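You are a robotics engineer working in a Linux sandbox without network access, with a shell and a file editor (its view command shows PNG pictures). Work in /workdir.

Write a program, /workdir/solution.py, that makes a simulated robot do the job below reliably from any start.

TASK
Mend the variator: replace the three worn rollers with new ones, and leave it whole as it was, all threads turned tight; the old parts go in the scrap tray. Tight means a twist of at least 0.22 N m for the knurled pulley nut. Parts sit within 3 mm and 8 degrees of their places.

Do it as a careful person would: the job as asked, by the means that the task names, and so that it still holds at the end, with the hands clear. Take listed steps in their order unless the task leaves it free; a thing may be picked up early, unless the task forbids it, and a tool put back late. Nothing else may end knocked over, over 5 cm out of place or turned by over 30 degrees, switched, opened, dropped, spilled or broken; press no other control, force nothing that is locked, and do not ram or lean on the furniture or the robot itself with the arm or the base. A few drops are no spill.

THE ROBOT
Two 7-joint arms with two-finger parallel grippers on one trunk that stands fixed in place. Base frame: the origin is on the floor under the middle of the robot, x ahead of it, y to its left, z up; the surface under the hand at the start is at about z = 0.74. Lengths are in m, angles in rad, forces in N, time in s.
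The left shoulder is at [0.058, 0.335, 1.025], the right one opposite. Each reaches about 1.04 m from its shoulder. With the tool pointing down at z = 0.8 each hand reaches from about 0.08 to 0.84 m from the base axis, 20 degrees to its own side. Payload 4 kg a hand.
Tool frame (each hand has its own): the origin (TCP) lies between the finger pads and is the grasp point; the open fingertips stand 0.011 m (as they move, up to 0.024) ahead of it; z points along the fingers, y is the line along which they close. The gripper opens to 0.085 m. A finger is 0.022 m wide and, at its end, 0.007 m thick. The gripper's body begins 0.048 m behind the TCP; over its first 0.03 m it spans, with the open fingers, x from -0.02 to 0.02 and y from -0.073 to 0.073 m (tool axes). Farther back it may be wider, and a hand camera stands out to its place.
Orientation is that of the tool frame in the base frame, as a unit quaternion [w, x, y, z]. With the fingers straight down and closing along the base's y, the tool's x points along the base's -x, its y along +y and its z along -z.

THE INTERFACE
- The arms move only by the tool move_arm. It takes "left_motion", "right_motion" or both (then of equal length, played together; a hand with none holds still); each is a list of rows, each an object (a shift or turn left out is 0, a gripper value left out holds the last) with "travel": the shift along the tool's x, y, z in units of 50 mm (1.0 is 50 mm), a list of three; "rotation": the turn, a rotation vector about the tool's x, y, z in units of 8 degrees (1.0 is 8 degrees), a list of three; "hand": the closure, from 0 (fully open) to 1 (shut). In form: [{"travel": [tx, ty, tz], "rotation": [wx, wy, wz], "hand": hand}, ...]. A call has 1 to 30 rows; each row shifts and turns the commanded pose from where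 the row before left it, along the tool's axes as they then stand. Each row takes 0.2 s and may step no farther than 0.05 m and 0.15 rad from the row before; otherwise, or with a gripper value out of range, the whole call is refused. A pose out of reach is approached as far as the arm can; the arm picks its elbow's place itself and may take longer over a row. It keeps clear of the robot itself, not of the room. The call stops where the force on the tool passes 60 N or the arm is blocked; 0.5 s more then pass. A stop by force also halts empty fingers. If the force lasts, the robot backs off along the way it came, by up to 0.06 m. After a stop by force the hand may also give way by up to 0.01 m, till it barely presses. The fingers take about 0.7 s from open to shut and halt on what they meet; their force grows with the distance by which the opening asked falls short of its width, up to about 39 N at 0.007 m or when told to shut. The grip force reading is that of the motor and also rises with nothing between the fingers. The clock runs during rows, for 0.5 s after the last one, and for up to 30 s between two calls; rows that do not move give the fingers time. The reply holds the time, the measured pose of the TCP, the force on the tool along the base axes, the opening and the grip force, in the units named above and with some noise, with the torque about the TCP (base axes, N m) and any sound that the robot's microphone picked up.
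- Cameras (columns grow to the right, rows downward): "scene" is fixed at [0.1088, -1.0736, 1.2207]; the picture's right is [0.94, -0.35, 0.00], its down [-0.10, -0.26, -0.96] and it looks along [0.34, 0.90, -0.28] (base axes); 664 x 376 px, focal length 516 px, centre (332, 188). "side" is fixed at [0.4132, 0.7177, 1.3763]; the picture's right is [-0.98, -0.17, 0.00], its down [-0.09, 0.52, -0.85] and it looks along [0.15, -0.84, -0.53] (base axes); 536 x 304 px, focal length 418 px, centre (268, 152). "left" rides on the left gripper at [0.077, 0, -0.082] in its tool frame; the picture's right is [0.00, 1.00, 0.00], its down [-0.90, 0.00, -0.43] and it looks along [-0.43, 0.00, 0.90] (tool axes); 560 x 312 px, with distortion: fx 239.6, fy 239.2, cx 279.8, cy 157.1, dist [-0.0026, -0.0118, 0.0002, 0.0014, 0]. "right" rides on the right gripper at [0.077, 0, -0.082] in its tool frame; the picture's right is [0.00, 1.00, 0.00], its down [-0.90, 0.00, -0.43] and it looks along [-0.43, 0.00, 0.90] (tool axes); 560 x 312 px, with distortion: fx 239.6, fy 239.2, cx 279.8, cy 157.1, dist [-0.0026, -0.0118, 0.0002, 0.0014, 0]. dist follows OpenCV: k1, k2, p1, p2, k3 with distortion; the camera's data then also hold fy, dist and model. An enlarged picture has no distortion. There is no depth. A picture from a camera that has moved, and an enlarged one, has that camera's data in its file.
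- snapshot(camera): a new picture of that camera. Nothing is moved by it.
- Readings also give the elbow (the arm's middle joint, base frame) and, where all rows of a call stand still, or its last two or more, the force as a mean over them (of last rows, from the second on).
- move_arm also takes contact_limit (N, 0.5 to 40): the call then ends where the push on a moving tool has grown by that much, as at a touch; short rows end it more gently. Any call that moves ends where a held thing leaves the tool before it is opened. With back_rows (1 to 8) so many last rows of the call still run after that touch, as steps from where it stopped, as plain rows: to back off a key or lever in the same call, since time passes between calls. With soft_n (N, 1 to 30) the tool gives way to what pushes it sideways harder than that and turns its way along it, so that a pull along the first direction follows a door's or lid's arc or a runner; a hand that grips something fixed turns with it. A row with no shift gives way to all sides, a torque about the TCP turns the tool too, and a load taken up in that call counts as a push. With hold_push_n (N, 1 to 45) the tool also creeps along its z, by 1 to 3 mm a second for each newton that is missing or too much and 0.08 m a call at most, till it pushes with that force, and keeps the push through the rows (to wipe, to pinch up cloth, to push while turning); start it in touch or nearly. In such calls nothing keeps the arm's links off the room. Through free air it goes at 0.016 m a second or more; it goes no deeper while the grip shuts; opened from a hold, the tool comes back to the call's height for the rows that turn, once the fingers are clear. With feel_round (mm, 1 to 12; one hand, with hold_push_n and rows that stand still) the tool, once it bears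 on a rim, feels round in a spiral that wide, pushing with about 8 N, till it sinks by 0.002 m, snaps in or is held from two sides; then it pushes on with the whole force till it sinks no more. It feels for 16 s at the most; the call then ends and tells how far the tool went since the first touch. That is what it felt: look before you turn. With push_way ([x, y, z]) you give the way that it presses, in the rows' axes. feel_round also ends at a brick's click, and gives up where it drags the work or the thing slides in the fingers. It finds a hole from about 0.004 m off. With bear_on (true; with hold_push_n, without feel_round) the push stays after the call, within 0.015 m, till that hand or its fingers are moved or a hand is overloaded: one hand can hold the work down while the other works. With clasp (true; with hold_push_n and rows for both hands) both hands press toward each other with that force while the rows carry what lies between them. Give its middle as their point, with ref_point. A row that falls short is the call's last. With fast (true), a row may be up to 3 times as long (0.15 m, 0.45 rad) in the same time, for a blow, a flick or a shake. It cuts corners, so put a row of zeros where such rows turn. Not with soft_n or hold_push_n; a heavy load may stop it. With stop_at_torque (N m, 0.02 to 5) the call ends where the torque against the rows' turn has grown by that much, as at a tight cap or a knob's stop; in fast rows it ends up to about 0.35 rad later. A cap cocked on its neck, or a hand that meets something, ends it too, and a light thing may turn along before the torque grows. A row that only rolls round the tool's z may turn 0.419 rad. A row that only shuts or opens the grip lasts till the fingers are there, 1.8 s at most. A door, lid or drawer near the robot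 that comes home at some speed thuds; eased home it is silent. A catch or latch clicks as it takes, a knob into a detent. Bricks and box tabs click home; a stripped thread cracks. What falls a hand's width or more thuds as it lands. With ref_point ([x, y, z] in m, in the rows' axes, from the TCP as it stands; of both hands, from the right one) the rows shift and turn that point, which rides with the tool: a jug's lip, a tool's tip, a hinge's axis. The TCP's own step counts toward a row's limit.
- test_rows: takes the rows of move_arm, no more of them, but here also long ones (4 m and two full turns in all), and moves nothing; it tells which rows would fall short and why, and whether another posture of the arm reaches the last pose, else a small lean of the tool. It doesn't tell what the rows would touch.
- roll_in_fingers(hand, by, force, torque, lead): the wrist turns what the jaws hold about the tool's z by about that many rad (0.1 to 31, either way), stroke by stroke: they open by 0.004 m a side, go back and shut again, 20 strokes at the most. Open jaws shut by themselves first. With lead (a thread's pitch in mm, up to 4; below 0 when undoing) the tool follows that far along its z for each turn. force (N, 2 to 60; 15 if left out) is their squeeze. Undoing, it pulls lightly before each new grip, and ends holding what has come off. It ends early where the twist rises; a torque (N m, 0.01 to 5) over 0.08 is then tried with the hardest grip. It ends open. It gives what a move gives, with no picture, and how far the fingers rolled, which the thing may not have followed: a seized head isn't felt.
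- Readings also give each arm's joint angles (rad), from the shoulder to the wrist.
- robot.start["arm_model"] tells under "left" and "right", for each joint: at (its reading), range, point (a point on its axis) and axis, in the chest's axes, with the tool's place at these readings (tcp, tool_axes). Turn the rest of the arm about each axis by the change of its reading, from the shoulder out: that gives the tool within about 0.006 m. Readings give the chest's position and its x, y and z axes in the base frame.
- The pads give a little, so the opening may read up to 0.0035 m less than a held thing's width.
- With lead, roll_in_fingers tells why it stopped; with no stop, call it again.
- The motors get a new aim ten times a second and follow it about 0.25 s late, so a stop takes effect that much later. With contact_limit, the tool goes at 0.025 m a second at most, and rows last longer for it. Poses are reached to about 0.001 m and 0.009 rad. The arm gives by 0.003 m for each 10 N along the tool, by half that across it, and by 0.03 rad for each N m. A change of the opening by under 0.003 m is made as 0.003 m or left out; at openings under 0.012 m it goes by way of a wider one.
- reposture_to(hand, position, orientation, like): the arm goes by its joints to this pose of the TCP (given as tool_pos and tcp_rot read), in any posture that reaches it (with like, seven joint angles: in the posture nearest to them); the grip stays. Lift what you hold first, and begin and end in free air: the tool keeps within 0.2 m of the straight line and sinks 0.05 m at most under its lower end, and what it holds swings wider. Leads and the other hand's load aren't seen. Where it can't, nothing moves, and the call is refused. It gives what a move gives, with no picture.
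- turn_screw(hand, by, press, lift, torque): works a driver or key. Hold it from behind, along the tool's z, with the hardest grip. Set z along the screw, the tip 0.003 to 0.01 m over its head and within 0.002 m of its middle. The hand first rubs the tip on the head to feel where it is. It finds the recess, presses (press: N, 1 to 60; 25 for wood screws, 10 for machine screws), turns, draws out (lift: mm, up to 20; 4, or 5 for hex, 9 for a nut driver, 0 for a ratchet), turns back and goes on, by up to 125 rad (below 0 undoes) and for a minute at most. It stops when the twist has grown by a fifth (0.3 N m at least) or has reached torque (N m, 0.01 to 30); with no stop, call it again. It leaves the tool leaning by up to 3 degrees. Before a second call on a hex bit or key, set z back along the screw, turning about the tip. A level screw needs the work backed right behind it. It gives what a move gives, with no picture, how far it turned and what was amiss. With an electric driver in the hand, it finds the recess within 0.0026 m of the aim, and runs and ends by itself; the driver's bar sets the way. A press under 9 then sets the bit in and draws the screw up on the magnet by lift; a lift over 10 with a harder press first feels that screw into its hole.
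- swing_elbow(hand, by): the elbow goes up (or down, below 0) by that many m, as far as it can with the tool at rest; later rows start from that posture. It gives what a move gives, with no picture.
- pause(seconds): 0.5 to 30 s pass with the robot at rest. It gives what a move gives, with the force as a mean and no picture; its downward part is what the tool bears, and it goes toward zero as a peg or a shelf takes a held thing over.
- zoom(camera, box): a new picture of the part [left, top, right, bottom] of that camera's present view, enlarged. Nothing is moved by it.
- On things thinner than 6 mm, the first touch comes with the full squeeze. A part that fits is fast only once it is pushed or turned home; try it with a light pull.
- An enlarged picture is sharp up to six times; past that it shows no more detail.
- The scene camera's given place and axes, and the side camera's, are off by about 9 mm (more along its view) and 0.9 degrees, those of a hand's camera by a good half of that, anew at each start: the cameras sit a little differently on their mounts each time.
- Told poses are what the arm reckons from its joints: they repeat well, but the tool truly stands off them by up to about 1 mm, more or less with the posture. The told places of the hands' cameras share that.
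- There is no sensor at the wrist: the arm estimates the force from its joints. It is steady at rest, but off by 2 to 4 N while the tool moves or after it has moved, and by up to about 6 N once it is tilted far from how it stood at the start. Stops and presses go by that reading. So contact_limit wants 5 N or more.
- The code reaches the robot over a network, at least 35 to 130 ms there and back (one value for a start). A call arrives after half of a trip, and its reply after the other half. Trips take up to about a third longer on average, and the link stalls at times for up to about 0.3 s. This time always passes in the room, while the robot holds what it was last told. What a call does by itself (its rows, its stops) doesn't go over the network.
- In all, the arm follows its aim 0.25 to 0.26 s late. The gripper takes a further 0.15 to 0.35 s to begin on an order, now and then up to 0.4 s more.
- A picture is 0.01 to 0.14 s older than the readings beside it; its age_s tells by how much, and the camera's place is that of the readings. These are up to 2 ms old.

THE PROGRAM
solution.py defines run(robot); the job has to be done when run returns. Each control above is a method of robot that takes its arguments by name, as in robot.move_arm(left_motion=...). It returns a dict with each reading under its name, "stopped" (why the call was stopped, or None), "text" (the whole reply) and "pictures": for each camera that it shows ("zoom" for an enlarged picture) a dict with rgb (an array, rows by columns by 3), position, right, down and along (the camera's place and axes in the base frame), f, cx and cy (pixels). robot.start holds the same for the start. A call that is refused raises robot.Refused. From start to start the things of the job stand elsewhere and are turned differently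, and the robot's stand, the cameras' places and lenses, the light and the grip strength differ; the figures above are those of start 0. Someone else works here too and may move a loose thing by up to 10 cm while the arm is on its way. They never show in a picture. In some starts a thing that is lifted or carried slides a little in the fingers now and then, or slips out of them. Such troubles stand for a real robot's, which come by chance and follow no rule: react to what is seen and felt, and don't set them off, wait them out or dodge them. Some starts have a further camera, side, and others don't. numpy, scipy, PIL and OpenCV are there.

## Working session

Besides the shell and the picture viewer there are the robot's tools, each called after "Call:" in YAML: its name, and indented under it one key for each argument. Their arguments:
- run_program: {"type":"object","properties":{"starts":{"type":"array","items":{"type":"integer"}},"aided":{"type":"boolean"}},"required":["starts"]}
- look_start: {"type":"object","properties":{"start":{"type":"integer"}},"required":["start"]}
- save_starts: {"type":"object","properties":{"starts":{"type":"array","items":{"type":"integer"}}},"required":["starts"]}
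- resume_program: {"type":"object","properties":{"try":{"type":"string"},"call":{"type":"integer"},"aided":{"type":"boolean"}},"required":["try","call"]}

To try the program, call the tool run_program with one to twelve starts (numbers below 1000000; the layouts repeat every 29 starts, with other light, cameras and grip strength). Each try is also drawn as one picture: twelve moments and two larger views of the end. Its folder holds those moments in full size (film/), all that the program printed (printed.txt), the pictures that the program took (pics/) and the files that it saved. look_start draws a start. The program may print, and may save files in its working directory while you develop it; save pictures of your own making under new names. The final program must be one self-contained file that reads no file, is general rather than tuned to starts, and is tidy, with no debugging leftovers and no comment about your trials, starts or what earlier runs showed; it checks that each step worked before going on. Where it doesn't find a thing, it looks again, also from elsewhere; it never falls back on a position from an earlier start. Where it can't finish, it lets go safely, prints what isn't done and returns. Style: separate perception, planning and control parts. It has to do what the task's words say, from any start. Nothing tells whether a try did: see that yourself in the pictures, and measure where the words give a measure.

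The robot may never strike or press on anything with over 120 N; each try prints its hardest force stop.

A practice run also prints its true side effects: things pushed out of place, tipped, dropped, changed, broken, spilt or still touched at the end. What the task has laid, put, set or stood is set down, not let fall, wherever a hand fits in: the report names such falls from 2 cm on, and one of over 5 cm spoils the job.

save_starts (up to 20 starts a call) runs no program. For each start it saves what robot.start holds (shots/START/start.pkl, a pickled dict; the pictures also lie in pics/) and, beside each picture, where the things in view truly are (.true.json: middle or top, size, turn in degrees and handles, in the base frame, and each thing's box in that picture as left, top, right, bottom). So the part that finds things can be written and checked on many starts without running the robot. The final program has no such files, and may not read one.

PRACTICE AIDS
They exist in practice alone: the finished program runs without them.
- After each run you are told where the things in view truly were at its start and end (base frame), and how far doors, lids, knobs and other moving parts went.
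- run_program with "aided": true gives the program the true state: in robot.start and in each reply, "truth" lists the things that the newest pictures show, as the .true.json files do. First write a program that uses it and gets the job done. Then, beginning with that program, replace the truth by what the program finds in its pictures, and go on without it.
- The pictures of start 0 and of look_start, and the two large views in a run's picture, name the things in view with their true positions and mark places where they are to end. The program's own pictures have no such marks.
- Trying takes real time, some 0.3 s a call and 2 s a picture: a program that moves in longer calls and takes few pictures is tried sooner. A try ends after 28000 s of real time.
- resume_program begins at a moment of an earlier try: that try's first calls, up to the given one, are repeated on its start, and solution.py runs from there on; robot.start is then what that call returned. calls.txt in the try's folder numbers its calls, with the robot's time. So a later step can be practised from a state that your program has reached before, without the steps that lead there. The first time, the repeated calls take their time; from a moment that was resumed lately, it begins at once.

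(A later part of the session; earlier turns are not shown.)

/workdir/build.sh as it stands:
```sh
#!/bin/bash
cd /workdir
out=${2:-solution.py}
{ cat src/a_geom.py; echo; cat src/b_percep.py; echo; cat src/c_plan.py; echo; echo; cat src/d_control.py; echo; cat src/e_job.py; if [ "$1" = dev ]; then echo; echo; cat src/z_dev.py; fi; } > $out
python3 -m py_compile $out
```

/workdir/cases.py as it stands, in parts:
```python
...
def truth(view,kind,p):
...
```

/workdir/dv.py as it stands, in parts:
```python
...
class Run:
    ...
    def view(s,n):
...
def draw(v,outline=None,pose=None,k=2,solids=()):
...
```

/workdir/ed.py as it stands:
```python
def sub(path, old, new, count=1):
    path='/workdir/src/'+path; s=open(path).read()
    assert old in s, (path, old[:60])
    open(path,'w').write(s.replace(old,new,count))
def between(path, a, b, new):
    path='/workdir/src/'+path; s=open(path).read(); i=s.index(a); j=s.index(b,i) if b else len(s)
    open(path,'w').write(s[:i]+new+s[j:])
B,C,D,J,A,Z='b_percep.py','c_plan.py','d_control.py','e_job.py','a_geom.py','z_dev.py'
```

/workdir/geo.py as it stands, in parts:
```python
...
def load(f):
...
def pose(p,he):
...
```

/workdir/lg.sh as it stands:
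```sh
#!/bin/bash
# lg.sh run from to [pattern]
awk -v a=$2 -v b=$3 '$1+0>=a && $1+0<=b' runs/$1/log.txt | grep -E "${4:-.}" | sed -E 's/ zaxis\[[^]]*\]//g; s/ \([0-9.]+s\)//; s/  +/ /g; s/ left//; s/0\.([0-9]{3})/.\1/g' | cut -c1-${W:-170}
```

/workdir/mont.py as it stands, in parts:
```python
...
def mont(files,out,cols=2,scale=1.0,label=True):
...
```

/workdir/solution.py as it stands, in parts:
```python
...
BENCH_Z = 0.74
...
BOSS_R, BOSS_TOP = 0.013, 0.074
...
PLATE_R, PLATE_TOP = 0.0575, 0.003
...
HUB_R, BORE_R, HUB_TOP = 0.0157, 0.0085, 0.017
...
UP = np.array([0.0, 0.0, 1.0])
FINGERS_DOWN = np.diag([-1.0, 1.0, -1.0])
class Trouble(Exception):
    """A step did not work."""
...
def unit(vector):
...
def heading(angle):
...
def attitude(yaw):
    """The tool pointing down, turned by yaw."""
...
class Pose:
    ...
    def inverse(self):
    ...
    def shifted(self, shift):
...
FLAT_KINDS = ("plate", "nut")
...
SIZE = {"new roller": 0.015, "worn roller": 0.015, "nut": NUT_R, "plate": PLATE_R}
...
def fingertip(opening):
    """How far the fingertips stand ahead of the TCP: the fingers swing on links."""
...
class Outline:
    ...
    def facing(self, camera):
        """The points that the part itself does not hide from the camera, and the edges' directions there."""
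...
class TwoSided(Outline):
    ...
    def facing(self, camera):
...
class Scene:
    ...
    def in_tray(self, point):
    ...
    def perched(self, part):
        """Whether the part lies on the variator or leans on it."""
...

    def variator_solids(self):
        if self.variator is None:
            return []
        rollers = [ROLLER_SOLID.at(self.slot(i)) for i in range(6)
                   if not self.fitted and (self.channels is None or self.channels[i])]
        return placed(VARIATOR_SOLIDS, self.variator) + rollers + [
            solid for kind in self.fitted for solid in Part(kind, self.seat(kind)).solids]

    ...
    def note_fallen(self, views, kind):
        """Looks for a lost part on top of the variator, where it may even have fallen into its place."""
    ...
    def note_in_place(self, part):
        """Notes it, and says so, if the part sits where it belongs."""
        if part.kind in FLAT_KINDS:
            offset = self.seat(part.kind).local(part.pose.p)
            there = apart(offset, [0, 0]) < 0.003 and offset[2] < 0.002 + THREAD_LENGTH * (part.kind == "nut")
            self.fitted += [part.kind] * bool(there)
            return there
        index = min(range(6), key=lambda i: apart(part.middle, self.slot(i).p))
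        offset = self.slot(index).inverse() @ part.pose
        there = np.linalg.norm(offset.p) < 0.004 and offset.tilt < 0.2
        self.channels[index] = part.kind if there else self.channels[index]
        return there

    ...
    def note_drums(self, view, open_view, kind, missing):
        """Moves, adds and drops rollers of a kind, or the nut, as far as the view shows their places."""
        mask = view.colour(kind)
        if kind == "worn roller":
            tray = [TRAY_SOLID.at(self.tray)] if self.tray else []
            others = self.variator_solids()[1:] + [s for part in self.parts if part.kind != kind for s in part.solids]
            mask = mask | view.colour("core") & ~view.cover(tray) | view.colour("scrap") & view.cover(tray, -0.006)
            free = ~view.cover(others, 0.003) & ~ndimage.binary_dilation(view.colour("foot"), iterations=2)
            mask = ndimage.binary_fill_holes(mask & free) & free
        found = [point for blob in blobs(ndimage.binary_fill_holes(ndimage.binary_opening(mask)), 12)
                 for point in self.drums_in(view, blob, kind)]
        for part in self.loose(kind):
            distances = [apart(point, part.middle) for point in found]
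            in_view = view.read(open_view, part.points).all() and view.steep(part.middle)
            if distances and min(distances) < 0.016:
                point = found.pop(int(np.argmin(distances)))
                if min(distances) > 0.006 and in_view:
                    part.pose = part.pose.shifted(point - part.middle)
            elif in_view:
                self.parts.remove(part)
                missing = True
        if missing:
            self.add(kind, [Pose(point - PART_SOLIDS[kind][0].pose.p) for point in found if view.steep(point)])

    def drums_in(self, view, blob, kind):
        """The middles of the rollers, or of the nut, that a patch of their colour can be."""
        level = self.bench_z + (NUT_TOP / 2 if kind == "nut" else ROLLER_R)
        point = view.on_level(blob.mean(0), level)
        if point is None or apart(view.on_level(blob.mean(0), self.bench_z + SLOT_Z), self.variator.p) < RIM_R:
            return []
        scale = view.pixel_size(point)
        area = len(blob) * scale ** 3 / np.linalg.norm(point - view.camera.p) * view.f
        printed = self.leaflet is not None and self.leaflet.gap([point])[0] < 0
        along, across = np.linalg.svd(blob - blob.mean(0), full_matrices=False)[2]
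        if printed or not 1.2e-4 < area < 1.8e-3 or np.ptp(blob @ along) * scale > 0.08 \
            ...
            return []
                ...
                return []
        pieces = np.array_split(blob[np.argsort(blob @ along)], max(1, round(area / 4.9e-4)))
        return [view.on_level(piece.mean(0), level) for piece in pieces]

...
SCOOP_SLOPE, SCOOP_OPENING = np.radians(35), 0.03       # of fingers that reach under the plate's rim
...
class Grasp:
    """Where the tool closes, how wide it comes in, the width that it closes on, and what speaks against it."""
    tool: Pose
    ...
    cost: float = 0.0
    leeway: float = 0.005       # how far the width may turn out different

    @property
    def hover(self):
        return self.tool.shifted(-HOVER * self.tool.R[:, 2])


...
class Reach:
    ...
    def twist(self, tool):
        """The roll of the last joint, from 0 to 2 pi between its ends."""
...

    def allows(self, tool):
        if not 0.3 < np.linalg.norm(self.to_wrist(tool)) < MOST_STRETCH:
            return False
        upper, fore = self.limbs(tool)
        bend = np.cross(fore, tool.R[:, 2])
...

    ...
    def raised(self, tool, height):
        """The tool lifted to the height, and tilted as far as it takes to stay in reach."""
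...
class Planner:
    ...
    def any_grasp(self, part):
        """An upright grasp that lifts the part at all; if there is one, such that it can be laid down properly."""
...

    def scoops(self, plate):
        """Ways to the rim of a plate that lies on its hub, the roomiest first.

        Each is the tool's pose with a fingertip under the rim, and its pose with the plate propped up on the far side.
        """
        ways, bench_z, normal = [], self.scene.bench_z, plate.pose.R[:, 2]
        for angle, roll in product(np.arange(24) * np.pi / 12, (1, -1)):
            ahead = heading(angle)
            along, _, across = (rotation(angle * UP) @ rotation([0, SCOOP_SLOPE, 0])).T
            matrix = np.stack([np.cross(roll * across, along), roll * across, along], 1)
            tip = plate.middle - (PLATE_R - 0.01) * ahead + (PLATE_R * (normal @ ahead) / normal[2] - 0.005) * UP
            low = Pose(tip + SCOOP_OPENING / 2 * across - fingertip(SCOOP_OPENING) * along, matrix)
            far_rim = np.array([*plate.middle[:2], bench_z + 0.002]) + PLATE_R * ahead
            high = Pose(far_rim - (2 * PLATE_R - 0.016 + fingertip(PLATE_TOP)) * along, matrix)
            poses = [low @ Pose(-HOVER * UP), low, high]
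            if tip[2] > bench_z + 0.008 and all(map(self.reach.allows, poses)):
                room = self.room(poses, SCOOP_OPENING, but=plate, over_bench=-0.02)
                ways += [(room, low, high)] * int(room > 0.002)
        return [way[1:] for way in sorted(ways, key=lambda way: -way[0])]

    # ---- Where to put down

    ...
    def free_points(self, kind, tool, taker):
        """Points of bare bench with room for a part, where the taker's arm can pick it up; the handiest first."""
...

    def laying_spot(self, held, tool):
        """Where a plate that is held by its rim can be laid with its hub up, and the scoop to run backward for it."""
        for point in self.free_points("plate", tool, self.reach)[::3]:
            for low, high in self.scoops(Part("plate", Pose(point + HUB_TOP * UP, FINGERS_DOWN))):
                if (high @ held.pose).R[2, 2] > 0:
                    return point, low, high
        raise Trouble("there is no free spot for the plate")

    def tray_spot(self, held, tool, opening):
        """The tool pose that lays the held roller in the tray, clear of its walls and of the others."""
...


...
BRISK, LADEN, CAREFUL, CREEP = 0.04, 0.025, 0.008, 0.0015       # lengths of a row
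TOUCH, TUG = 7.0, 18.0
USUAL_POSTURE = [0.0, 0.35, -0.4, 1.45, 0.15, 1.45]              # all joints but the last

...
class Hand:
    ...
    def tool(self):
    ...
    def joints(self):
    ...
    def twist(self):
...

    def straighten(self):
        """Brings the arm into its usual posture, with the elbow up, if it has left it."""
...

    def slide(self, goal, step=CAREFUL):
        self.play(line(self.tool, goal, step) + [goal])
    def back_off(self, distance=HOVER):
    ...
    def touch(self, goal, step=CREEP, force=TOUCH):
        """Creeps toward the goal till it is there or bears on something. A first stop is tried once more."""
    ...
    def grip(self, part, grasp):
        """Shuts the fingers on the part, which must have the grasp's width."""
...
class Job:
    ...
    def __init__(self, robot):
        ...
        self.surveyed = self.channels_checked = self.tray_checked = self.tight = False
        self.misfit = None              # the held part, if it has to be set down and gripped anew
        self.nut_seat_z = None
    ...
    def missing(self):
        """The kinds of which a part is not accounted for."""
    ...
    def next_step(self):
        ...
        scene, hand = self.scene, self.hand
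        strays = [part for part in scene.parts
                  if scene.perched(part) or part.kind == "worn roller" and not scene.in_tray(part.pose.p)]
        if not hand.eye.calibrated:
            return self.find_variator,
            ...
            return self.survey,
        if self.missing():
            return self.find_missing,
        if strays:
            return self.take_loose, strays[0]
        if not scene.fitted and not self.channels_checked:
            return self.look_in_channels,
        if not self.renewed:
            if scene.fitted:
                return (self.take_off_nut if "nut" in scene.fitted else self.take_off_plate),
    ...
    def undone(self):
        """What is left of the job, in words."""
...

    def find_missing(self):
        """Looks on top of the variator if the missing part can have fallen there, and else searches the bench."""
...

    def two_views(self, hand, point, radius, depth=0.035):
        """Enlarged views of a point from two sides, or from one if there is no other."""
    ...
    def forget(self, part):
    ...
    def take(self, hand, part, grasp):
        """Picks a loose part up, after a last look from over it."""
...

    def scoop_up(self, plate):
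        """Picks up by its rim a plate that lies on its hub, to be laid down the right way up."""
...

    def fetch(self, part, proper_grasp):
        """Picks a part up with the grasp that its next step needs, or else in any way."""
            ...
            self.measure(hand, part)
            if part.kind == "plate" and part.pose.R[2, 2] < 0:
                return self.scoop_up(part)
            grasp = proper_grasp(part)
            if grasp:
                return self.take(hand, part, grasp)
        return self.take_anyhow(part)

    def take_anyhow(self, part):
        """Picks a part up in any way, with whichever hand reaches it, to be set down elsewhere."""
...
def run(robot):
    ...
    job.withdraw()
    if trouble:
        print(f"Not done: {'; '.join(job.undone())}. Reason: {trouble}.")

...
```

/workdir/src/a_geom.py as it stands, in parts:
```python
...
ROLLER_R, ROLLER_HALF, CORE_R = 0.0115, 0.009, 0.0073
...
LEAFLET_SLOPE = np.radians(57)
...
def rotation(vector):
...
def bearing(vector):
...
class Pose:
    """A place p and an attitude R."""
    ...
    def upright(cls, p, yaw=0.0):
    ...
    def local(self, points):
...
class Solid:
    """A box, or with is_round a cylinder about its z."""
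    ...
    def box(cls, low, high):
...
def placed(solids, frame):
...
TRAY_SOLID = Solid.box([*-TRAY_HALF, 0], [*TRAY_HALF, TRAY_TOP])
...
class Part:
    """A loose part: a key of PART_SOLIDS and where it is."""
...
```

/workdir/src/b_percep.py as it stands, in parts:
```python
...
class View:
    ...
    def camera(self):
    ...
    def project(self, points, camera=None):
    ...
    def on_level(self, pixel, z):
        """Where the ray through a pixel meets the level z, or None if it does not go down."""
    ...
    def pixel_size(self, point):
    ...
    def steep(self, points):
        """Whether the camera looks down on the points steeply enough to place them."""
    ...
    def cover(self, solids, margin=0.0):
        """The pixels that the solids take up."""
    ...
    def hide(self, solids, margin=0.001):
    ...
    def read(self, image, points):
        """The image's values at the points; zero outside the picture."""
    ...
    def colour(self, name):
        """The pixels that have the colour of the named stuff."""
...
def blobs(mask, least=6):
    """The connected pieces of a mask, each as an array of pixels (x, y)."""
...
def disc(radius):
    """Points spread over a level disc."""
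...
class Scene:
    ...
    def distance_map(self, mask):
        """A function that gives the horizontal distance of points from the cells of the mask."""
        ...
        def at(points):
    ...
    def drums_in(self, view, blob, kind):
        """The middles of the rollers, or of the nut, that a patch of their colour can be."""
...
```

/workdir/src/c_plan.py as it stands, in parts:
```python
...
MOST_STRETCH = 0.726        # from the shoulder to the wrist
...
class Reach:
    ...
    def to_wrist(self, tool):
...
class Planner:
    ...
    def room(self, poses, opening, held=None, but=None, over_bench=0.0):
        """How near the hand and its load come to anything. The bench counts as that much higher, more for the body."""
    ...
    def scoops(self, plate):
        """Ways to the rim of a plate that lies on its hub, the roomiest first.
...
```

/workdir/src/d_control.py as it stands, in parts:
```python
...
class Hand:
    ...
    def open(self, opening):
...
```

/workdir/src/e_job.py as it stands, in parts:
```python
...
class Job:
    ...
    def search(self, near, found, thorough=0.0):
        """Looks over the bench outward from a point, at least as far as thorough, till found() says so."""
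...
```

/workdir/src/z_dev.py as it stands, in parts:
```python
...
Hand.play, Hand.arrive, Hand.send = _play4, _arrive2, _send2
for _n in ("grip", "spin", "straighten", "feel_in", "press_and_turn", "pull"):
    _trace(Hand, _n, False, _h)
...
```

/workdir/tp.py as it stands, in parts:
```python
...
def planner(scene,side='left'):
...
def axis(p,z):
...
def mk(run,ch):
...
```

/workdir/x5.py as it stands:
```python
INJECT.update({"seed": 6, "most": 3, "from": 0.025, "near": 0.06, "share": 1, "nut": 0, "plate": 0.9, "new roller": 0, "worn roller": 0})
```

```bash
cd /workdir; for s in 27 23 74; do grep "locate plate" runs/026_start$s/log.txt | tail -1 | cut -c1-250; done; W=200 ./lg.sh 026_start76 690 751 | grep -v -E "note V|straighten|rest right|two_views|inspect" | head -30; W=220 ./lg.sh 026_start0 440 545 | grep -E "note V|TROUBLE|put_|find_m|look_in" | sed -E 's/tray P.*leaflet \[[^]]*\]//' | (head -12; echo ...; tail -5)
```

```text
 834.3 #398    locate plate:P(0.6251,0.0399,0.7616|y-179.0 zaxis[ 0.329 -0.002 -0.944]) [V396, V398] 0.7398 -> P(0.6252,0.0397,0.7616|y-178.6 zaxis[ 0.33  -0.002 -0.944]) TRUE err_mm [-3.8 -0.3 16.1] yaw 71.0 tilt 161 (1.2s)
 683.0 #289    locate plate:P(0.5327,0.0284,0.7611|y-178.5 zaxis[-0.042 -0.323 -0.946]) [V287, V289] 0.7387 -> P(0.5327,0.0285,0.7604|y178.7 zaxis[-0.042 -0.322 -0.946]) TRUE err_mm [ 0.7  1.5 15.9] yaw -109.0 tilt 161 (1.4s)
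 729.5 #324    locate plate:P(0.6083,-0.0471,0.7596|y-175.8 zaxis[ 0.304 -0.023 -0.952]) [V322, V324] 0.7384 -> P(0.6084,-0.0470,0.7592|y178.9 zaxis[ 0.304 -0.023 -0.952]) TRUE err_mm [-3.6  1.  14.7] yaw 90.0 tilt 163 (1.4s)
 690.2 #283 travel P(.5890,.2241,.8539|y39.4) at P(.5893,.2231,.8543|y39.6) tw3.90/4.04 o.0448 F[1.0, 0.0, -1.6]
 694.0 #285 travel P(.5989,.2661,.8539|y-58.8) at P(.5994,.2667,.8539|y-59.3) tw2.38/2.24 o.0448 F[2.0, -1.6, 0.2]
 694.0 #286 match_plate [V284, V286] [.6121 .2408 .7555] .0250 [-.024 -.012 0. .012 .024] -> P(.6107,.2393,.7570|y177.9) agree 0.97 TRUE err_mm [-0.3 0.3 17.5] yaw 100.0 tilt 180
 694.0 #286 locate plate:P(.6121,.2408,.7555|y-178.5) [V284, V286] .7395 -> P(.6107,.2393,.7570|y177.9) TRUE err_mm [-0.3 0.3 17.5] yaw 100.0 tilt 180
 694.0 #286 scoop_up plate:P(.6107,.2393,.7570|y177.9)
 702.2 #288 travel P(.5861,.3312,.8010|y15.0) at P(.5851,.3309,.8013|y15.2) tw2.44/2.16 o.0296 F[1.9, -1.4, -0.9]
 706.0 #289 touch P(.5956,.2956,.7751|y15.0) .0030 -> False err_mm [ 1. 0.2 -0.9] F[1.9, -1.8, 0.0]
 710.7 #291 grip plate:P(.6134,.2293,.7744|y-75.0) G(P(.5994,.2813,.8122|y15.0) o.030 w.003) at P(.6003,.2812,.8113|y15.2) tw2.47/2.18 o.0032 F[2.6, -1.0, -1.8]
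 710.7 #291 put_aside
 710.7 #291 lay_flat
 710.7 #291 laying_spot plate:P(-.0009,.0002,.0650|y-104.0) P(.6003,.2812,.8113|y15.2) -> [[ .356 -0.04 .7395], P(.2998,-.0551,.7746|y-75.0), P(.3140,-.0513,.8122|y-75.0)] 
 719.5 #293 travel P(.3140,-.0513,.8372|y-75.0) at P(.3143,-.0514,.8377|y-74.9) tw1.27/4.24 o.0036 F[2.1, 1.8, -0.2]
 722.5 #294 touch P(.3140,-.0513,.8092|y-75.0) .0025 -> False err_mm [ 0.1 -0.1 0.6] F[1.6, 1.7, 0.6]
 729.0 #297 take_loose plate:P(.3560,-.0400,.7395|y0.0)
 729.0 #297 fetch plate:P(.3560,-.0400,.7395|y0.0)
 729.0 #297 measure plate:P(.3560,-.0400,.7395|y0.0)
 734.8 #299 >> move_arm ['left hand out of reach, approached as far as the arm can: row 14 (row 14: joint 7 at its end (1 is at the shoulder); short by .003 m and .035 rad)']
 734.8 #299 !! TROUBLE travel the arm did not get there (out of reach) 
 734.8 #299 !! TROUBLE measure the plate is not where it was 
 734.8 #299 recover 
 735.7 #300 >> move_arm ['left hand out of reach, approached as far as the arm can: row 1 (row 1: joint 6, 7 at its end (1 is at the shoulder); short by .017 m and 0.0 rad)']
 735.7 #300 find_missing 
 736.6 #301 >> move_arm ['left hand out of reach, approached as far as the arm can: row 1 (row 1: joint 6, 7 at its end (1 is at the shoulder); short by .035 m and 0.07 rad)']
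 736.6 #301 !! TROUBLE travel the arm did not get there (out of reach) 
 736.6 #301 recover 
 737.5 #302 >> move_arm ['left hand out of reach, approached as far as the arm can: row 1 (row 1: joint 6, 7 at its end (1 is at the shoulder); short by .021 m and 0.0 rad)']
 737.5 #302 find_missing 
 738.4 #303 >> move_arm ['left hand out of reach, approached as far as the arm can: row 1 (row 1: joint 6, 7 at its end (1 is at the shoulder); short by .036 m and 0.07 rad)']
 738.4 #303 !! TROUBLE travel the arm did not get there (out of reach) 
 738.4 #303 recover 
 446.0 #146 note V146 []  new[.548 .083] new[ .798 -.014] new[ .416 -.159] nut[.644 .216] pla[ .468 -.024] wor[ .698 -0.09 ] wor[ .696 -.125] wor[ 0.7 -.178]
 449.7 #149 note V149 []  new[.548 .083] new[ .798 -.014] new[ .416 -.159] nut[.644 .216] pla[ .468 -.024] wor[ .696 -.125] wor[ 0.7 -.178]
 484.3 #169 find_missing 
 493.8 #175 note V175 [worn roller]  new[ .798 -.014] new[ .416 -.159] nut[.644 .216] pla[ .468 -.024] wor[ .696 -.125] wor[ 0.7 -.178]
 495.3 #177 note V177 [worn roller]  new[ .798 -.014] new[ .416 -.159] nut[.644 .216] pla[ .468 -.024] wor[ .696 -.125] wor[ 0.7 -.178]
 496.6 #179 note V179 [worn roller]  new[ .798 -.014] new[ .416 -.159] nut[.644 .216] pla[ .468 -.024] wor[ .696 -.125] wor[ 0.7 -.178]
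 499.4 #181 note V181 [worn roller]  new[ .798 -.014] new[ .416 -.159] nut[.644 .216] pla[ .468 -.024] wor[ .702 -.169] wor[ .699 -.104]
 502.5 #183 note V183 [worn roller]  new[ .798 -.014] new[ .416 -.159] nut[.644 .216] pla[ .468 -.024] wor[ .702 -.169] wor[ .699 -.104]
 506.1 #185 note V185 [worn roller]  new[ .798 -.014] new[ .416 -.159] nut[.644 .216] pla[ .468 -.024] wor[ .702 -.169] wor[ .699 -.104]
 510.3 #187 note V187 [worn roller]  new[ .798 -.014] new[ .416 -.159] nut[.644 .216] pla[ .468 -.024] wor[ .702 -.169] wor[ .699 -.104]
 515.0 #189 note V189 [worn roller]  new[ .798 -.014] new[ .416 -.159] nut[.644 .216] pla[ .468 -.024] wor[ .702 -.169] wor[ .699 -.104]
 520.0 #191 note V191 [worn roller]  new[ .798 -.014] new[ .416 -.159] nut[.644 .216] pla[ .468 -.024] wor[ .702 -.169] wor[ .699 -.104]
...
```

```bash
cd /workdir; cat > v_.py <<'EOF'
from dv import *
import re
ims=[]
for s in (27,23,74):
    r=Run(f'026_start{s}'); L=open(r.d+'/log.txt').read().split('\n')
    i=max(i for i,l in enumerate(L) if 'locate plate' in l); n=int(re.search(r'\[V(\d+)',L[i])[1])
    k=max(m for m in r.meta if m<n); ims+=[draw(r.view(k),k=1),draw(r.view(n),k=1)]
    print(r.view(n).truth['ramp plate'])
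mont(ims,'m.png',2)
EOF
python3 v_.py
```

```text
[{'name': 'ramp plate', 'centre': [0.629, 0.04, 0.754], 'size': [0.114, 0.115, 0.017], 'yaw': 71.0, 'tilt': 161, 'foot_top_z': [0.722, 0.785]}]
[{'name': 'ramp plate', 'centre': [0.532, 0.027, 0.753], 'size': [0.114, 0.115, 0.017], 'yaw': -109.0, 'tilt': 161, 'foot_top_z': [0.723, 0.783]}]
[{'name': 'ramp plate', 'centre': [0.612, -0.048, 0.753], 'size': [0.114, 0.115, 0.017], 'yaw': 90.0, 'tilt': 163, 'foot_top_z': [0.726, 0.78]}]
```

View /workdir/m.png

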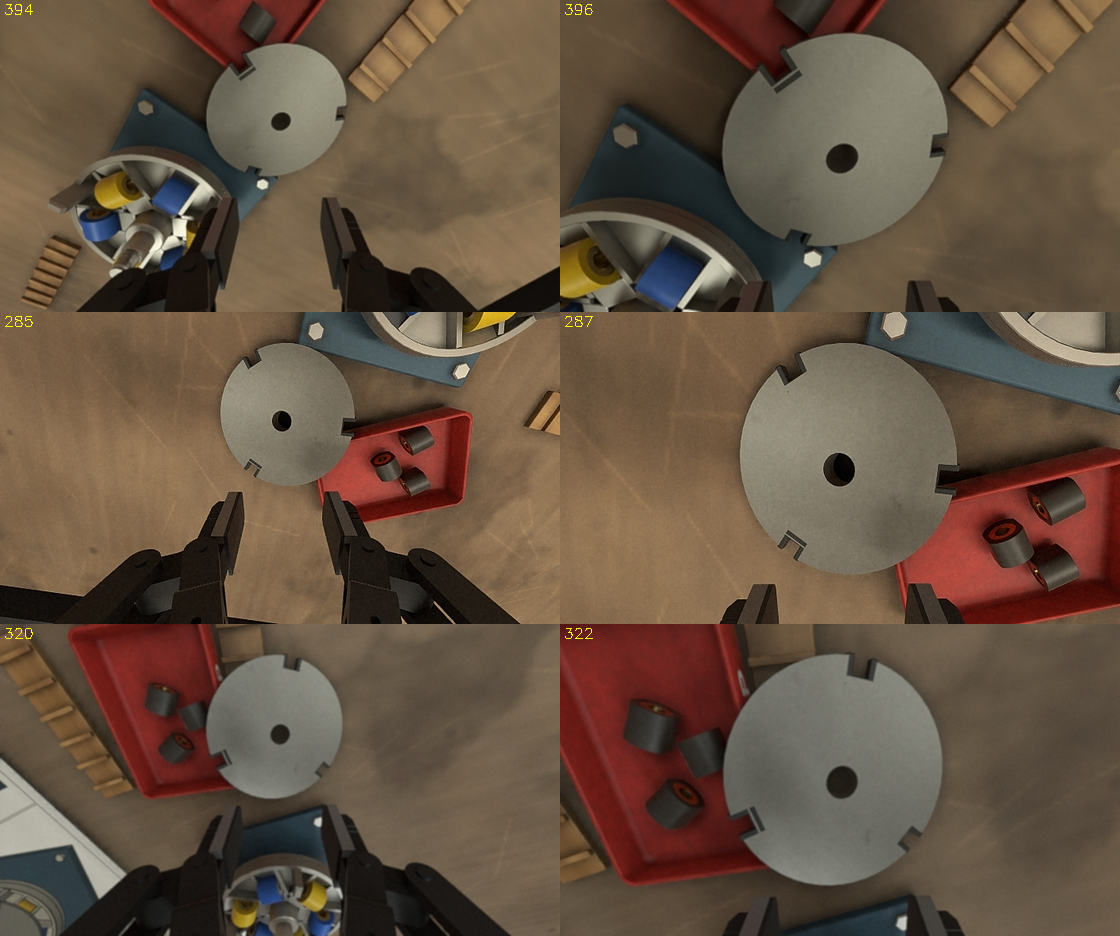

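```bash
cd /workdir; cat >> tp.py <<'EOF'
import re
def full(run):
    """the scene at the end of a run, from its log"""
    s=mk(run,['new roller','sound roller']*3); L=open(f'runs/{run}/log.txt').read()
    m=cv2.imread(f'runs/{run}/map.png')>0; s.bare,s.seen,s.cradles=m[...,0],m[...,1],m[...,2]; s.to_cradles=s.distance_map(s.cradles)
    p,y=re.findall(r'tray P\(([^|]*)\|y([-\d.]+)',L)[-1]; s.tray=Pose.upright(np.array(p.split(','),float),np.radians(float(y)))
    s.leaflet=Solid.box([0,-.5,0],[.3,.5,.33]).at(Pose(np.array(re.findall(r'leaflet \[([^]]*)\]',L)[-1].split(),float),rotation([0,np.pi/2-LEAFLET_SLOPE,0])))
    return s,L
EOF
cat > v_.py <<'EOF'
from tp import *
for st_,side in ((27,'left'),(23,'right'),(74,'left')):
    s,L=full(f'026_start{st_}')
    m=re.findall(r'scoop_up plate:P\(([^|]*)\|y[-\d.]+ zaxis\[([^]]*)\]',L)[-1]
    part=Part('plate',axis(np.array(m[0].split(','),float),np.array(m[1].split(),float))); s.parts=[part]
    for sd in ('left','right'):
        pl=planner(s,sd); a=len(pl.scoops(part))
        pl.reach.allows=lambda t,pl=pl: 0.25<np.linalg.norm(pl.reach.to_wrist(t))<MOST_STRETCH
        w=pl.scoops(part); print(st_,sd,a,len(w),[(round(np.degrees(bearing(l.R[:,2]))),round(pl.room([l,h],.03,but=part,over_bench=-.02),4)) for l,h in w[::2]])
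EOF
python3 v_.py; grep -E "lay_flat|scoop_up" -A0 runs/026_start*/log.txt | grep -v TROUBLE | cut -c1-120 | grep -v -E "start(27|23|74)"; python3 - <<'EOF'
import pickle
k=pickle.load(open('/workdir/runs/026_start76/views.pkl','rb'))
print(k['views'][-1]['n'],k['views'][-1]['truth'].get('ramp plate'))
EOF
```

```text
27 left 0 0 []
27 right 1 4 [(75, np.float64(0.0079)), (90, np.float64(0.0073))]
23 left 0 6 [(-15, np.float64(0.0233)), (0, np.float64(0.0219)), (15, np.float64(0.0128))]
23 right 0 6 [(-15, np.float64(0.0233)), (0, np.float64(0.0219)), (15, np.float64(0.0128))]
74 left 0 0 []
74 right 2 4 [(75, np.float64(0.0215)), (90, np.float64(0.0074))]
--
--
--
--
--
--
--
--
--
--
--
--
--
--
--
--
--
--
--
--
--
--
--
--
runs/026_start76/log.txt: 694.0 #286   scoop_up plate:P(0.6107,0.2393,0.7570|y177.9 zaxis[ 0.    -0.001 -1.   ])
--
runs/026_start76/log.txt: 710.7 #291  lay_flat left
286 [{'name': 'ramp plate', 'centre': [0.611, 0.239, 0.748], 'size': [0.114, 0.115, 0.017], 'yaw': 100.0, 'tilt': 180, 'foot_top_z': [0.74, 0.757]}]
```

```bash
cd /workdir; W=220 ./lg.sh 026_start0 525 560 | grep -E "note V|TROUBLE|put_|find_m|look_in" | sed -E 's/tray P.*leaflet \[[^]]*\]//' | head -5; cat > v_.py <<'EOF'
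from tp import *
s,L=full('026_start0'); r=Run('026_start0'); ims=[]
for n in (146,149,181,183):
    v=r.view(n); tray=[TRAY_SOLID.at(s.tray)]
    mask=v.colour('worn roller')|v.colour("core")&~v.cover(tray)|v.colour("scrap")&v.cover(tray,-0.006)
    mask=ndimage.binary_fill_holes(ndimage.binary_opening(ndimage.binary_fill_holes(mask)))
    c=v.project(s.tray.p).astype(int); 
    for b in blobs(mask&v.cover(tray),12):
        p=v.on_level(b.mean(0),s.bench_z+ROLLER_R); print(n,p,len(b)*v.pixel_size(p)**3/np.linalg.norm(p-v.camera.p)*v.f*1e4,len(s.drums_in(v,b,'worn roller')))
    im=v.rgb[...,::-1].copy(); im2=im.copy(); im2[mask]=(0,255,0)
    cr=lambda i: cv2.resize(cv2.copyMakeBorder(i,100,100,100,100,0)[c[1]+30:c[1]+170,c[0]+20:c[0]+180],None,fx=2,fy=2)
    ims.append(np.vstack([cr(im),cr(im2)]))
cv2.imwrite('m.png',np.hstack(ims))
EOF
python3 v_.py
```

```text
 528.2 #197 note V197 [worn roller]  new[ .798 -.014] new[ .416 -.159] nut[.644 .216] pla[ .468 -.024] wor[ .702 -.169] wor[ .699 -.104]
 528.2 #197 !! TROUBLE find_missing a worn roller cannot be found 
 529.6 #198 find_missing 
 539.9 #204 note V204 [worn roller]  new[ .798 -.014] new[ .416 -.159] nut[.644 .216] pla[ .468 -.024] wor[ .698 -.176] wor[ .695 -.109]
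 541.6 #206 note V206 [worn roller]  new[ .798 -.014] new[ .416 -.159] nut[.644 .216] pla[ .468 -.024] wor[ .698 -.176] wor[ .695 -.109]
146 [ 0.6998 -0.0943  0.7511] 3.6875947746523954 1
146 [ 0.6926 -0.1227  0.7511] 3.4249564958157106 1
146 [ 0.7001 -0.1778  0.7511] 3.2509926733625196 1
149 [ 0.6604 -0.0502  0.7511] 0.34198549431051506 0
149 [ 0.6996 -0.1144  0.7511] 6.226659037730446 1
149 [ 0.6571 -0.1053  0.7511] 0.38553235598623936 0
149 [ 0.7045 -0.1854  0.7511] 3.051242896626432 1
181 [ 0.7016 -0.1693  0.7511] 3.0374015278510953 1
181 [ 0.6989 -0.1036  0.7511] 6.63575728644101 1Traceback (most recent call last):
  File "/workdir/v_.py", line 13, in <module>
    cv2.imwrite('m.png',np.hstack(ims))
                        ~~~~~~~~~^^^^^
    return _nx.concatenate(arrs, 1, dtype=dtype, casting=casting)
           ~~~~~~~~~~~~~~~^^^^^^^^^^^^^^^^^^^^^^^^^^^^^^^^^^^^^^^
ValueError: all the input array dimensions except for the concatenation axis must match exactly, but along dimension 0, the array at index 0 has size 560 and the array at index 3 has size 40
```

View /workdir/m.png

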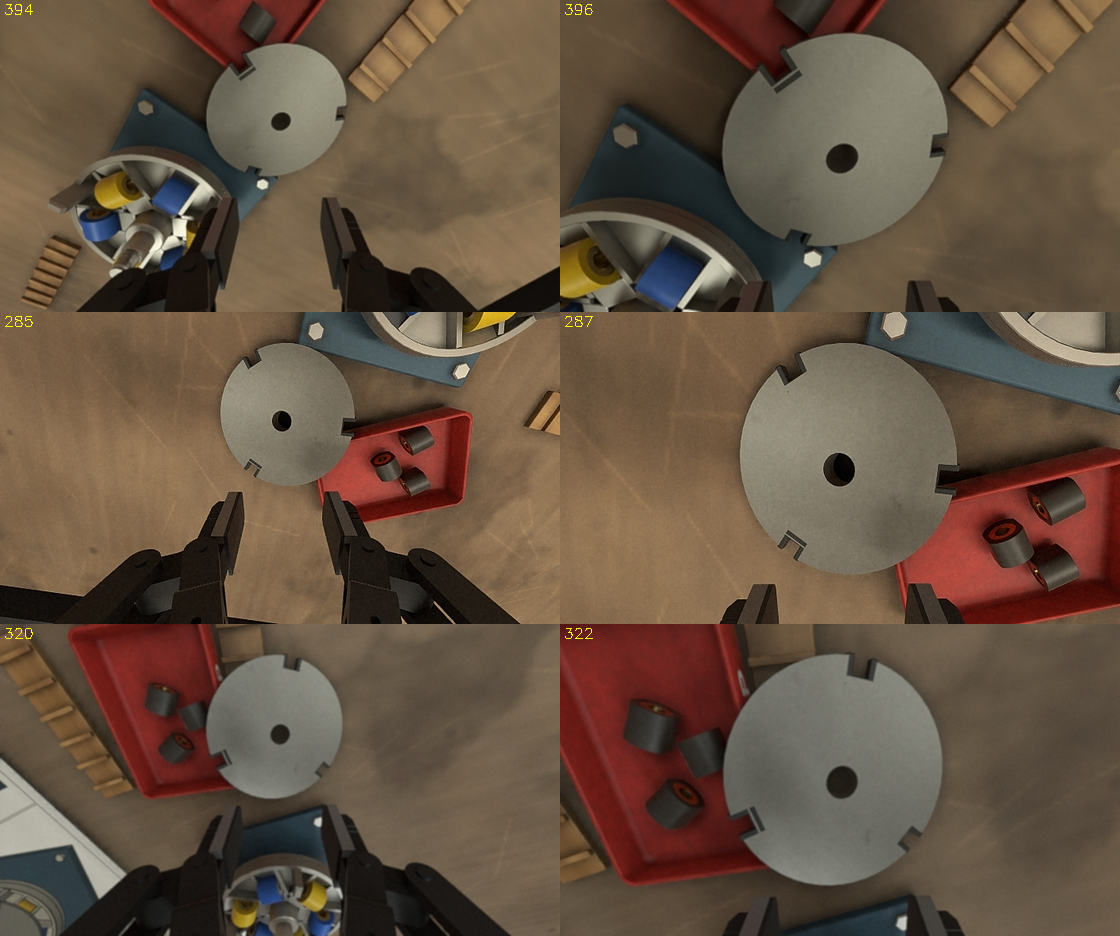

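```bash
cd /workdir; cat > ar.py <<'EOF'
from tp import *
import glob
from multiprocessing import Pool
def one(d):
    out=[]
    try: s,L=full(d)
    except Exception as e: return out
    r=Run(d)
    for n in map(int,re.findall(r'note V(\d+)',L)):
        v=r.view(n); tray=[TRAY_SOLID.at(s.tray)]
        if v.held: v.hide(placed(v.held.solids,v.tool),0.004)
        for kind,name in (('worn roller','worn roller'),('new roller','blue roller')):
            T=np.array([t['centre'] for t in v.truth.get(name,[]) if t['centre'][2]<.77]).reshape(-1,3)
            if not len(T): continue
            mask=v.colour(kind)
            if kind=='worn roller':
                mask=ndimage.binary_fill_holes(mask|v.colour("core")&~v.cover(tray)|v.colour("scrap")&v.cover(tray,-0.006))&v.cover(tray)
            px=v.project(T)
            for b in blobs(ndimage.binary_fill_holes(ndimage.binary_opening(mask)),12):
                p=v.on_level(b.mean(0),s.bench_z+ROLLER_R)
                if p is None or not v.steep(p): continue
                mine=[i for i in range(len(T)) if np.linalg.norm(b-px[i],axis=1).min()*v.pixel_size(p)<0.004]
                if not mine or not v.read(~v.hidden,np.vstack([T[i]+disc(.017) for i in mine])).all(): continue
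                along=np.linalg.svd(b-b.mean(0),full_matrices=False)[2][0]
                out.append((kind,len(mine),len(b)*v.pixel_size(p)**3/np.linalg.norm(p-v.camera.p)*v.f*1e4,np.ptp(b@along)*v.pixel_size(p)*1000,len(b)*v.pixel_size(p)**2*1e4*v.camera.local(p)[2]/np.linalg.norm(p-v.camera.p)))
    return out
ds=[f.split('/')[1] for f in sorted(glob.glob('runs/02[4-6]_*/log.txt'))]
with Pool(2) as P: R=sum(P.map(one,ds),[])
pickle.dump(R,open('/tmp/ar.pkl','wb'))
for kind in ('worn roller','new roller'):
    for k in (1,2,3):
        a=np.array([x[2:] for x in R if x[0]==kind and x[1]==k])
        if len(a): print(kind,k,len(a),'area',np.percentile(a[:,0],[0,2,10,50,90,98,100]).round(1),'len',np.percentile(a[:,1],[0,2,10,50,90,98,100]).round(0))
EOF
python3 ar.py
```

```text
worn roller 1 598 area [ 2.2  2.5  2.9  3.5  4.   4.8 15.8] len [17. 19. 21. 23. 29. 38. 81.]
worn roller 2 12 area [6.1 6.2 6.5 7.4 8.1 8.2 8.3] len [43. 43. 44. 48. 51. 53. 54.]
worn roller 3 2 area [32.  32.  32.  32.1 32.3 32.3 32.3] len [105. 105. 105. 106. 106. 106. 106.]
new roller 1 631 area [1.2 1.7 3.7 4.4 4.6 5.  6.3] len [14. 20. 23. 25. 32. 37. 41.]
new roller 2 1 area [8. 8. 8. 8. 8. 8. 8.] len [71. 71. 71. 71. 71. 71. 71.]
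```

```bash
cd /workdir; cat > e_.py <<'EOF'
from ed import *
# perception
sub(B, '''    def variator_solids(self):''', '''    def astray(self, part):
        """Whether a part must not stay as it lies. A plate that is not flat on the bench may cover something."""
        return (self.perched(part) or part.kind == "worn roller" and not self.in_tray(part.pose.p)
                or part.kind == "plate" and part.pose.R[2, 2] < np.cos(0.07))

    def variator_solids(self):''')
sub(B, '''            elif in_view:
                self.parts.remove(part)''', '''            elif in_view and view.read(mask, part.middle + disc(0.006)).mean() < 0.5:
                self.parts.remove(part)''')
sub(B, '''        pieces = np.array_split(blob[np.argsort(blob @ along)], max(1, round(area / 4.9e-4)))''',
'''        count = round(area / (3.7e-4 if kind == "worn roller" and self.in_tray(point) else 4.9e-4))
        pieces = np.array_split(blob[np.argsort(blob @ along)], max(1, count))''')
# planning
sub(C, '''    leeway: float = 0.005       # how far the width may turn out different
''', '''    leeway: float = 0.005       # how far the width may turn out different
    propped: Part = None        # for a scoop under the plate's rim: the plate when it is raised, to be gripped
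    closing: Pose = None        # and the tool's pose then
''')
sub(C, '''    def allows(self, tool):
        if not 0.3 < np.linalg.norm(self.to_wrist(tool)) < MOST_STRETCH:
            return False
''', '''    def spans(self, tool):
        """Whether the pose is in reach in some posture."""
        return 0.3 < np.linalg.norm(self.to_wrist(tool)) < MOST_STRETCH

    def allows(self, tool):
        """Whether the pose is in reach in the usual posture."""
        if not self.spans(tool):
            return False
''')
sub(C, '''        if part.kind in FLAT_KINDS:
            grasps = [self.top_grasp''', '''        if part.kind == "plate" and part.pose.R[2, 2] < 0:
            return min(self.scoops(part), key=lambda grasp: grasp.cost, default=None)
        if part.kind in FLAT_KINDS:
            grasps = [self.top_grasp''')
between(C, '    def scoops(', '    # ---- Where to put down', '''    def scoops(self, plate):
        """Grasps of a plate that lies on its hub: a fingertip goes under the rim and props it up on its far side."""
        bench_z, normal = self.scene.bench_z, plate.pose.R[:, 2]
        for angle, roll in product(np.arange(24) * np.pi / 12, (1, -1)):
            ahead, slope = heading(angle), rotation(angle * UP) @ rotation([0, SCOOP_SLOPE, 0])
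            along, _, across = slope.T
            matrix = np.stack([np.cross(roll * across, along), roll * across, along], 1)
            tip = plate.middle - (PLATE_R - 0.01) * ahead + (PLATE_R * (normal @ ahead) / normal[2] - 0.005) * UP
            low = Pose(tip + SCOOP_OPENING / 2 * across - fingertip(SCOOP_OPENING) * along, matrix)
            middle = np.array([*plate.middle[:2], bench_z + 0.002]) + PLATE_R * (ahead - along)
            grasp = Grasp(low, SCOOP_OPENING, PLATE_TOP, propped=Part("plate", Pose(middle, slope @ FINGERS_DOWN)),
                          closing=Pose(middle - (PLATE_R - 0.016 + fingertip(PLATE_TOP)) * along, matrix))
            poses = [grasp.hover, low, grasp.closing]
            if tip[2] > bench_z + 0.008 and all(map(self.reach.spans, poses)):
                room = self.room(poses, SCOOP_OPENING, but=plate, over_bench=-0.02)
                if room > 0.002:
                    yield replace(grasp, cost=60 * max(0.0, 0.015 - room) + (not all(map(self.reach.allows, poses))))

''')
between(C, '    def laying_spot(', '    def tray_spot(', '''    def laying_spot(self, held, tool):
        """Where a plate that is held by its rim can be laid with its hub up, and the scoop to run backward for it."""
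        for point in self.free_points("plate", tool, self.reach)[::3]:
            for grasp in self.scoops(Part("plate", Pose(point + HUB_TOP * UP, FINGERS_DOWN))):
                if grasp.cost == 0 and (grasp.closing @ held.pose).R[2, 2] > 0:
                    return point, grasp
        raise Trouble("there is no free spot for the plate")

''')
# control
sub(D, '''USUAL_POSTURE = ''', '''FREE_AIR = BENCH_Z + 0.28
USUAL_POSTURE = ''')
between(D, '    def straighten(', '    def slide(', '''    def swing_over(self, goal):
        """Rises and goes by the joints to free air over the goal, in the posture nearest to the usual one."""
        with suppress(Trouble):
            self.slide(self.reach.raised(self.tool, FREE_AIR), BRISK)
        told = self.reach.raised(goal, FREE_AIR) @ self.eye.fingers.inverse()
        self.readings = self.robot.reposture_to(
            hand=self.side, position=told.p.tolist(),
            orientation=np.roll(Rotation.from_matrix(told.R).as_quat(), 1).tolist(),
            like=[*USUAL_POSTURE, float(self.roll_sense * (np.pi - self.reach.twist(told)))])

    def straighten(self):
        """Brings the arm into its usual posture, with the elbow up, if it has left it."""
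        if abs(self.joints[0]) > 1.6 or abs(self.twist - self.reach.twist(self.tool)) > 0.5:
            outward = (self.tool.p - self.reach.shoulder) * [1, 1, 0]
            point = self.tool.p + (np.clip(np.linalg.norm(outward), 0.42, 0.62) * unit(outward) - outward)
            self.swing_over(Pose(point, attitude(self.reach.facing(point))))

''')
# job
between(J, '    def scoop_up(', '    def fetch(', '''    def scoop_up(self, hand, plate, grasp):
        """Picks up by its rim a plate that lies on its hub."""
        hand.open(grasp.opening)
        hand.swing_over(grasp.hover)
        hand.slide(grasp.hover, LADEN)
        hand.touch(grasp.tool, 0.003)
        hand.slide(grasp.closing, 0.004)
        self.forget(plate)
        hand.grip(grasp.propped, grasp)

    def lay_flat(self, hand):
        """Turns over a plate that is held by its rim, sets it on its far edge and lets it down on the lower finger."""
        point, grasp = hand.plan.laying_spot(hand.held, hand.tool)
        hand.swing_over(grasp.closing)
        hand.slide(grasp.closing.shifted(0.025 * UP), LADEN)
        hand.touch(grasp.closing.shifted(-0.003 * UP), 0.0025)
        hand.open(grasp.opening)
        self.scene.parts.append(Part("plate", Pose(point)))
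        hand.slide(grasp.tool, 0.004)
        hand.back_off()
        hand.straighten()

''')
sub(J, '''            if part.kind == "plate" and part.pose.R[2, 2] < 0:
                return self.scoop_up(part)
            grasp = proper_grasp(part)
            if grasp:
                return self.take(hand, part, grasp)
        return self.take_anyhow(part)''', '''            grasp = proper_grasp(part)
            if grasp:
                self.take(hand, part, grasp)
                return
        self.take_anyhow(part)''')
sub(J, '''        self.take(hand, part, grasp)
        self.misfit = hand.held''', '''        (self.scoop_up if grasp.propped else self.take)(hand, part, grasp)
        self.misfit = hand.held''')
sub(J, '''        strays = [part for part in scene.parts
                  if scene.perched(part) or part.kind == "worn roller" and not scene.in_tray(part.pose.p)]
''', '''        strays = list(filter(scene.astray, scene.parts))
''')
sub(J, '''        if self.missing():
            return self.find_missing,
        if strays:
            return self.take_loose, strays[0]
''', '''        if strays:
            return self.take_loose, strays[0]
        for kind in self.missing():
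            if kind != "worn roller" or self.searches[kind] < 2:
                return self.find_missing, kind
''')
sub(J, '''        self.misfit = None  ''', '''        self.searches = Counter()       # for each kind, the searches in a row that found nothing
        self.misfit = None  ''')
between(J, '    def find_missing(', '    def two_views(', '''    def find_missing(self, kind):
        """Looks on top of the variator if the missing part can have fallen there, and else searches the bench."""
        scene = self.scene
        if len(scene.fitted) == (kind == "nut") and (kind in FLAT_KINDS or scene.channels):
            scene.note_fallen(self.two_views(self.hand, scene.variator(BOSS_TOP * UP), 0.06 + SIZE[kind], 0.07), kind)
        near = scene.variator.p if self.last_trouble_at is None else self.last_trouble_at
        if kind in self.missing() and not self.search(near, lambda: kind not in self.missing()):
            scene.refuted.clear()
            self.searches[kind] += 1
            raise Trouble(f"a {kind} cannot be found")
        self.searches[kind] = 0

''')
sub(J, '''    if trouble:
        print(f"Not done: {'; '.join(job.undone())}. Reason: {trouble}.")''', '''    if job.undone():
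        print(f"Not done: {'; '.join(job.undone())}." + (f" Reason: {trouble}." if trouble else ""))''')
sub(Z, '"straighten", ', '"swing_over", ')
EOF
python3 e_.py; grep -n "straighten" src/z_dev.py; ./build.sh dev; cat x5.py >> solution.py; cat > v_.py <<'EOF'
from tp import *
for st_,side in ((27,'left'),(23,'right'),(74,'left')):
    s,L=full(f'026_start{st_}')
    m=re.findall(r'scoop_up plate:P\(([^|]*)\|y[-\d.]+ zaxis\[([^]]*)\]',L)[-1]
    part=Part('plate',axis(np.array(m[0].split(','),float),np.array(m[1].split(),float)))
    for sd in ('left','right'):
        s.parts=[part]; pl=planner(s,sd); g=pl.any_grasp(part)
        if g:
            s.parts=[]; held=Part('plate',g.closing.inverse()@g.propped.pose); t=time.time()
            p,g2=pl.laying_spot(held,g.closing)
            print(st_,sd,g.cost,held.pose.p,held.pose.tilt,p,np.degrees(bearing(g2.tool.R[:,2])),time.time()-t)
EOF
python3 v_.py
```

```text
27 right 0.46050741145201524 [0.     0.     0.0658] 1.5707963267948966 [0.468  0.12   0.7398] 105.0 0.044037818908691406
23 left 1.0 [0.     0.     0.0658] 1.5707963267948966 [0.612  0.168  0.7387] 44.99999999999999 0.02753615379333496
23 right 1.0 [0.     0.     0.0658] 1.5707963267948966 [0.452  0.168  0.7387] 135.0 0.07342648506164551
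74 right 0.45645719291828535 [0.     0.     0.0658] 1.5707963267948966 [0.468  0.072  0.7384] 105.0 0.04444527626037598
```

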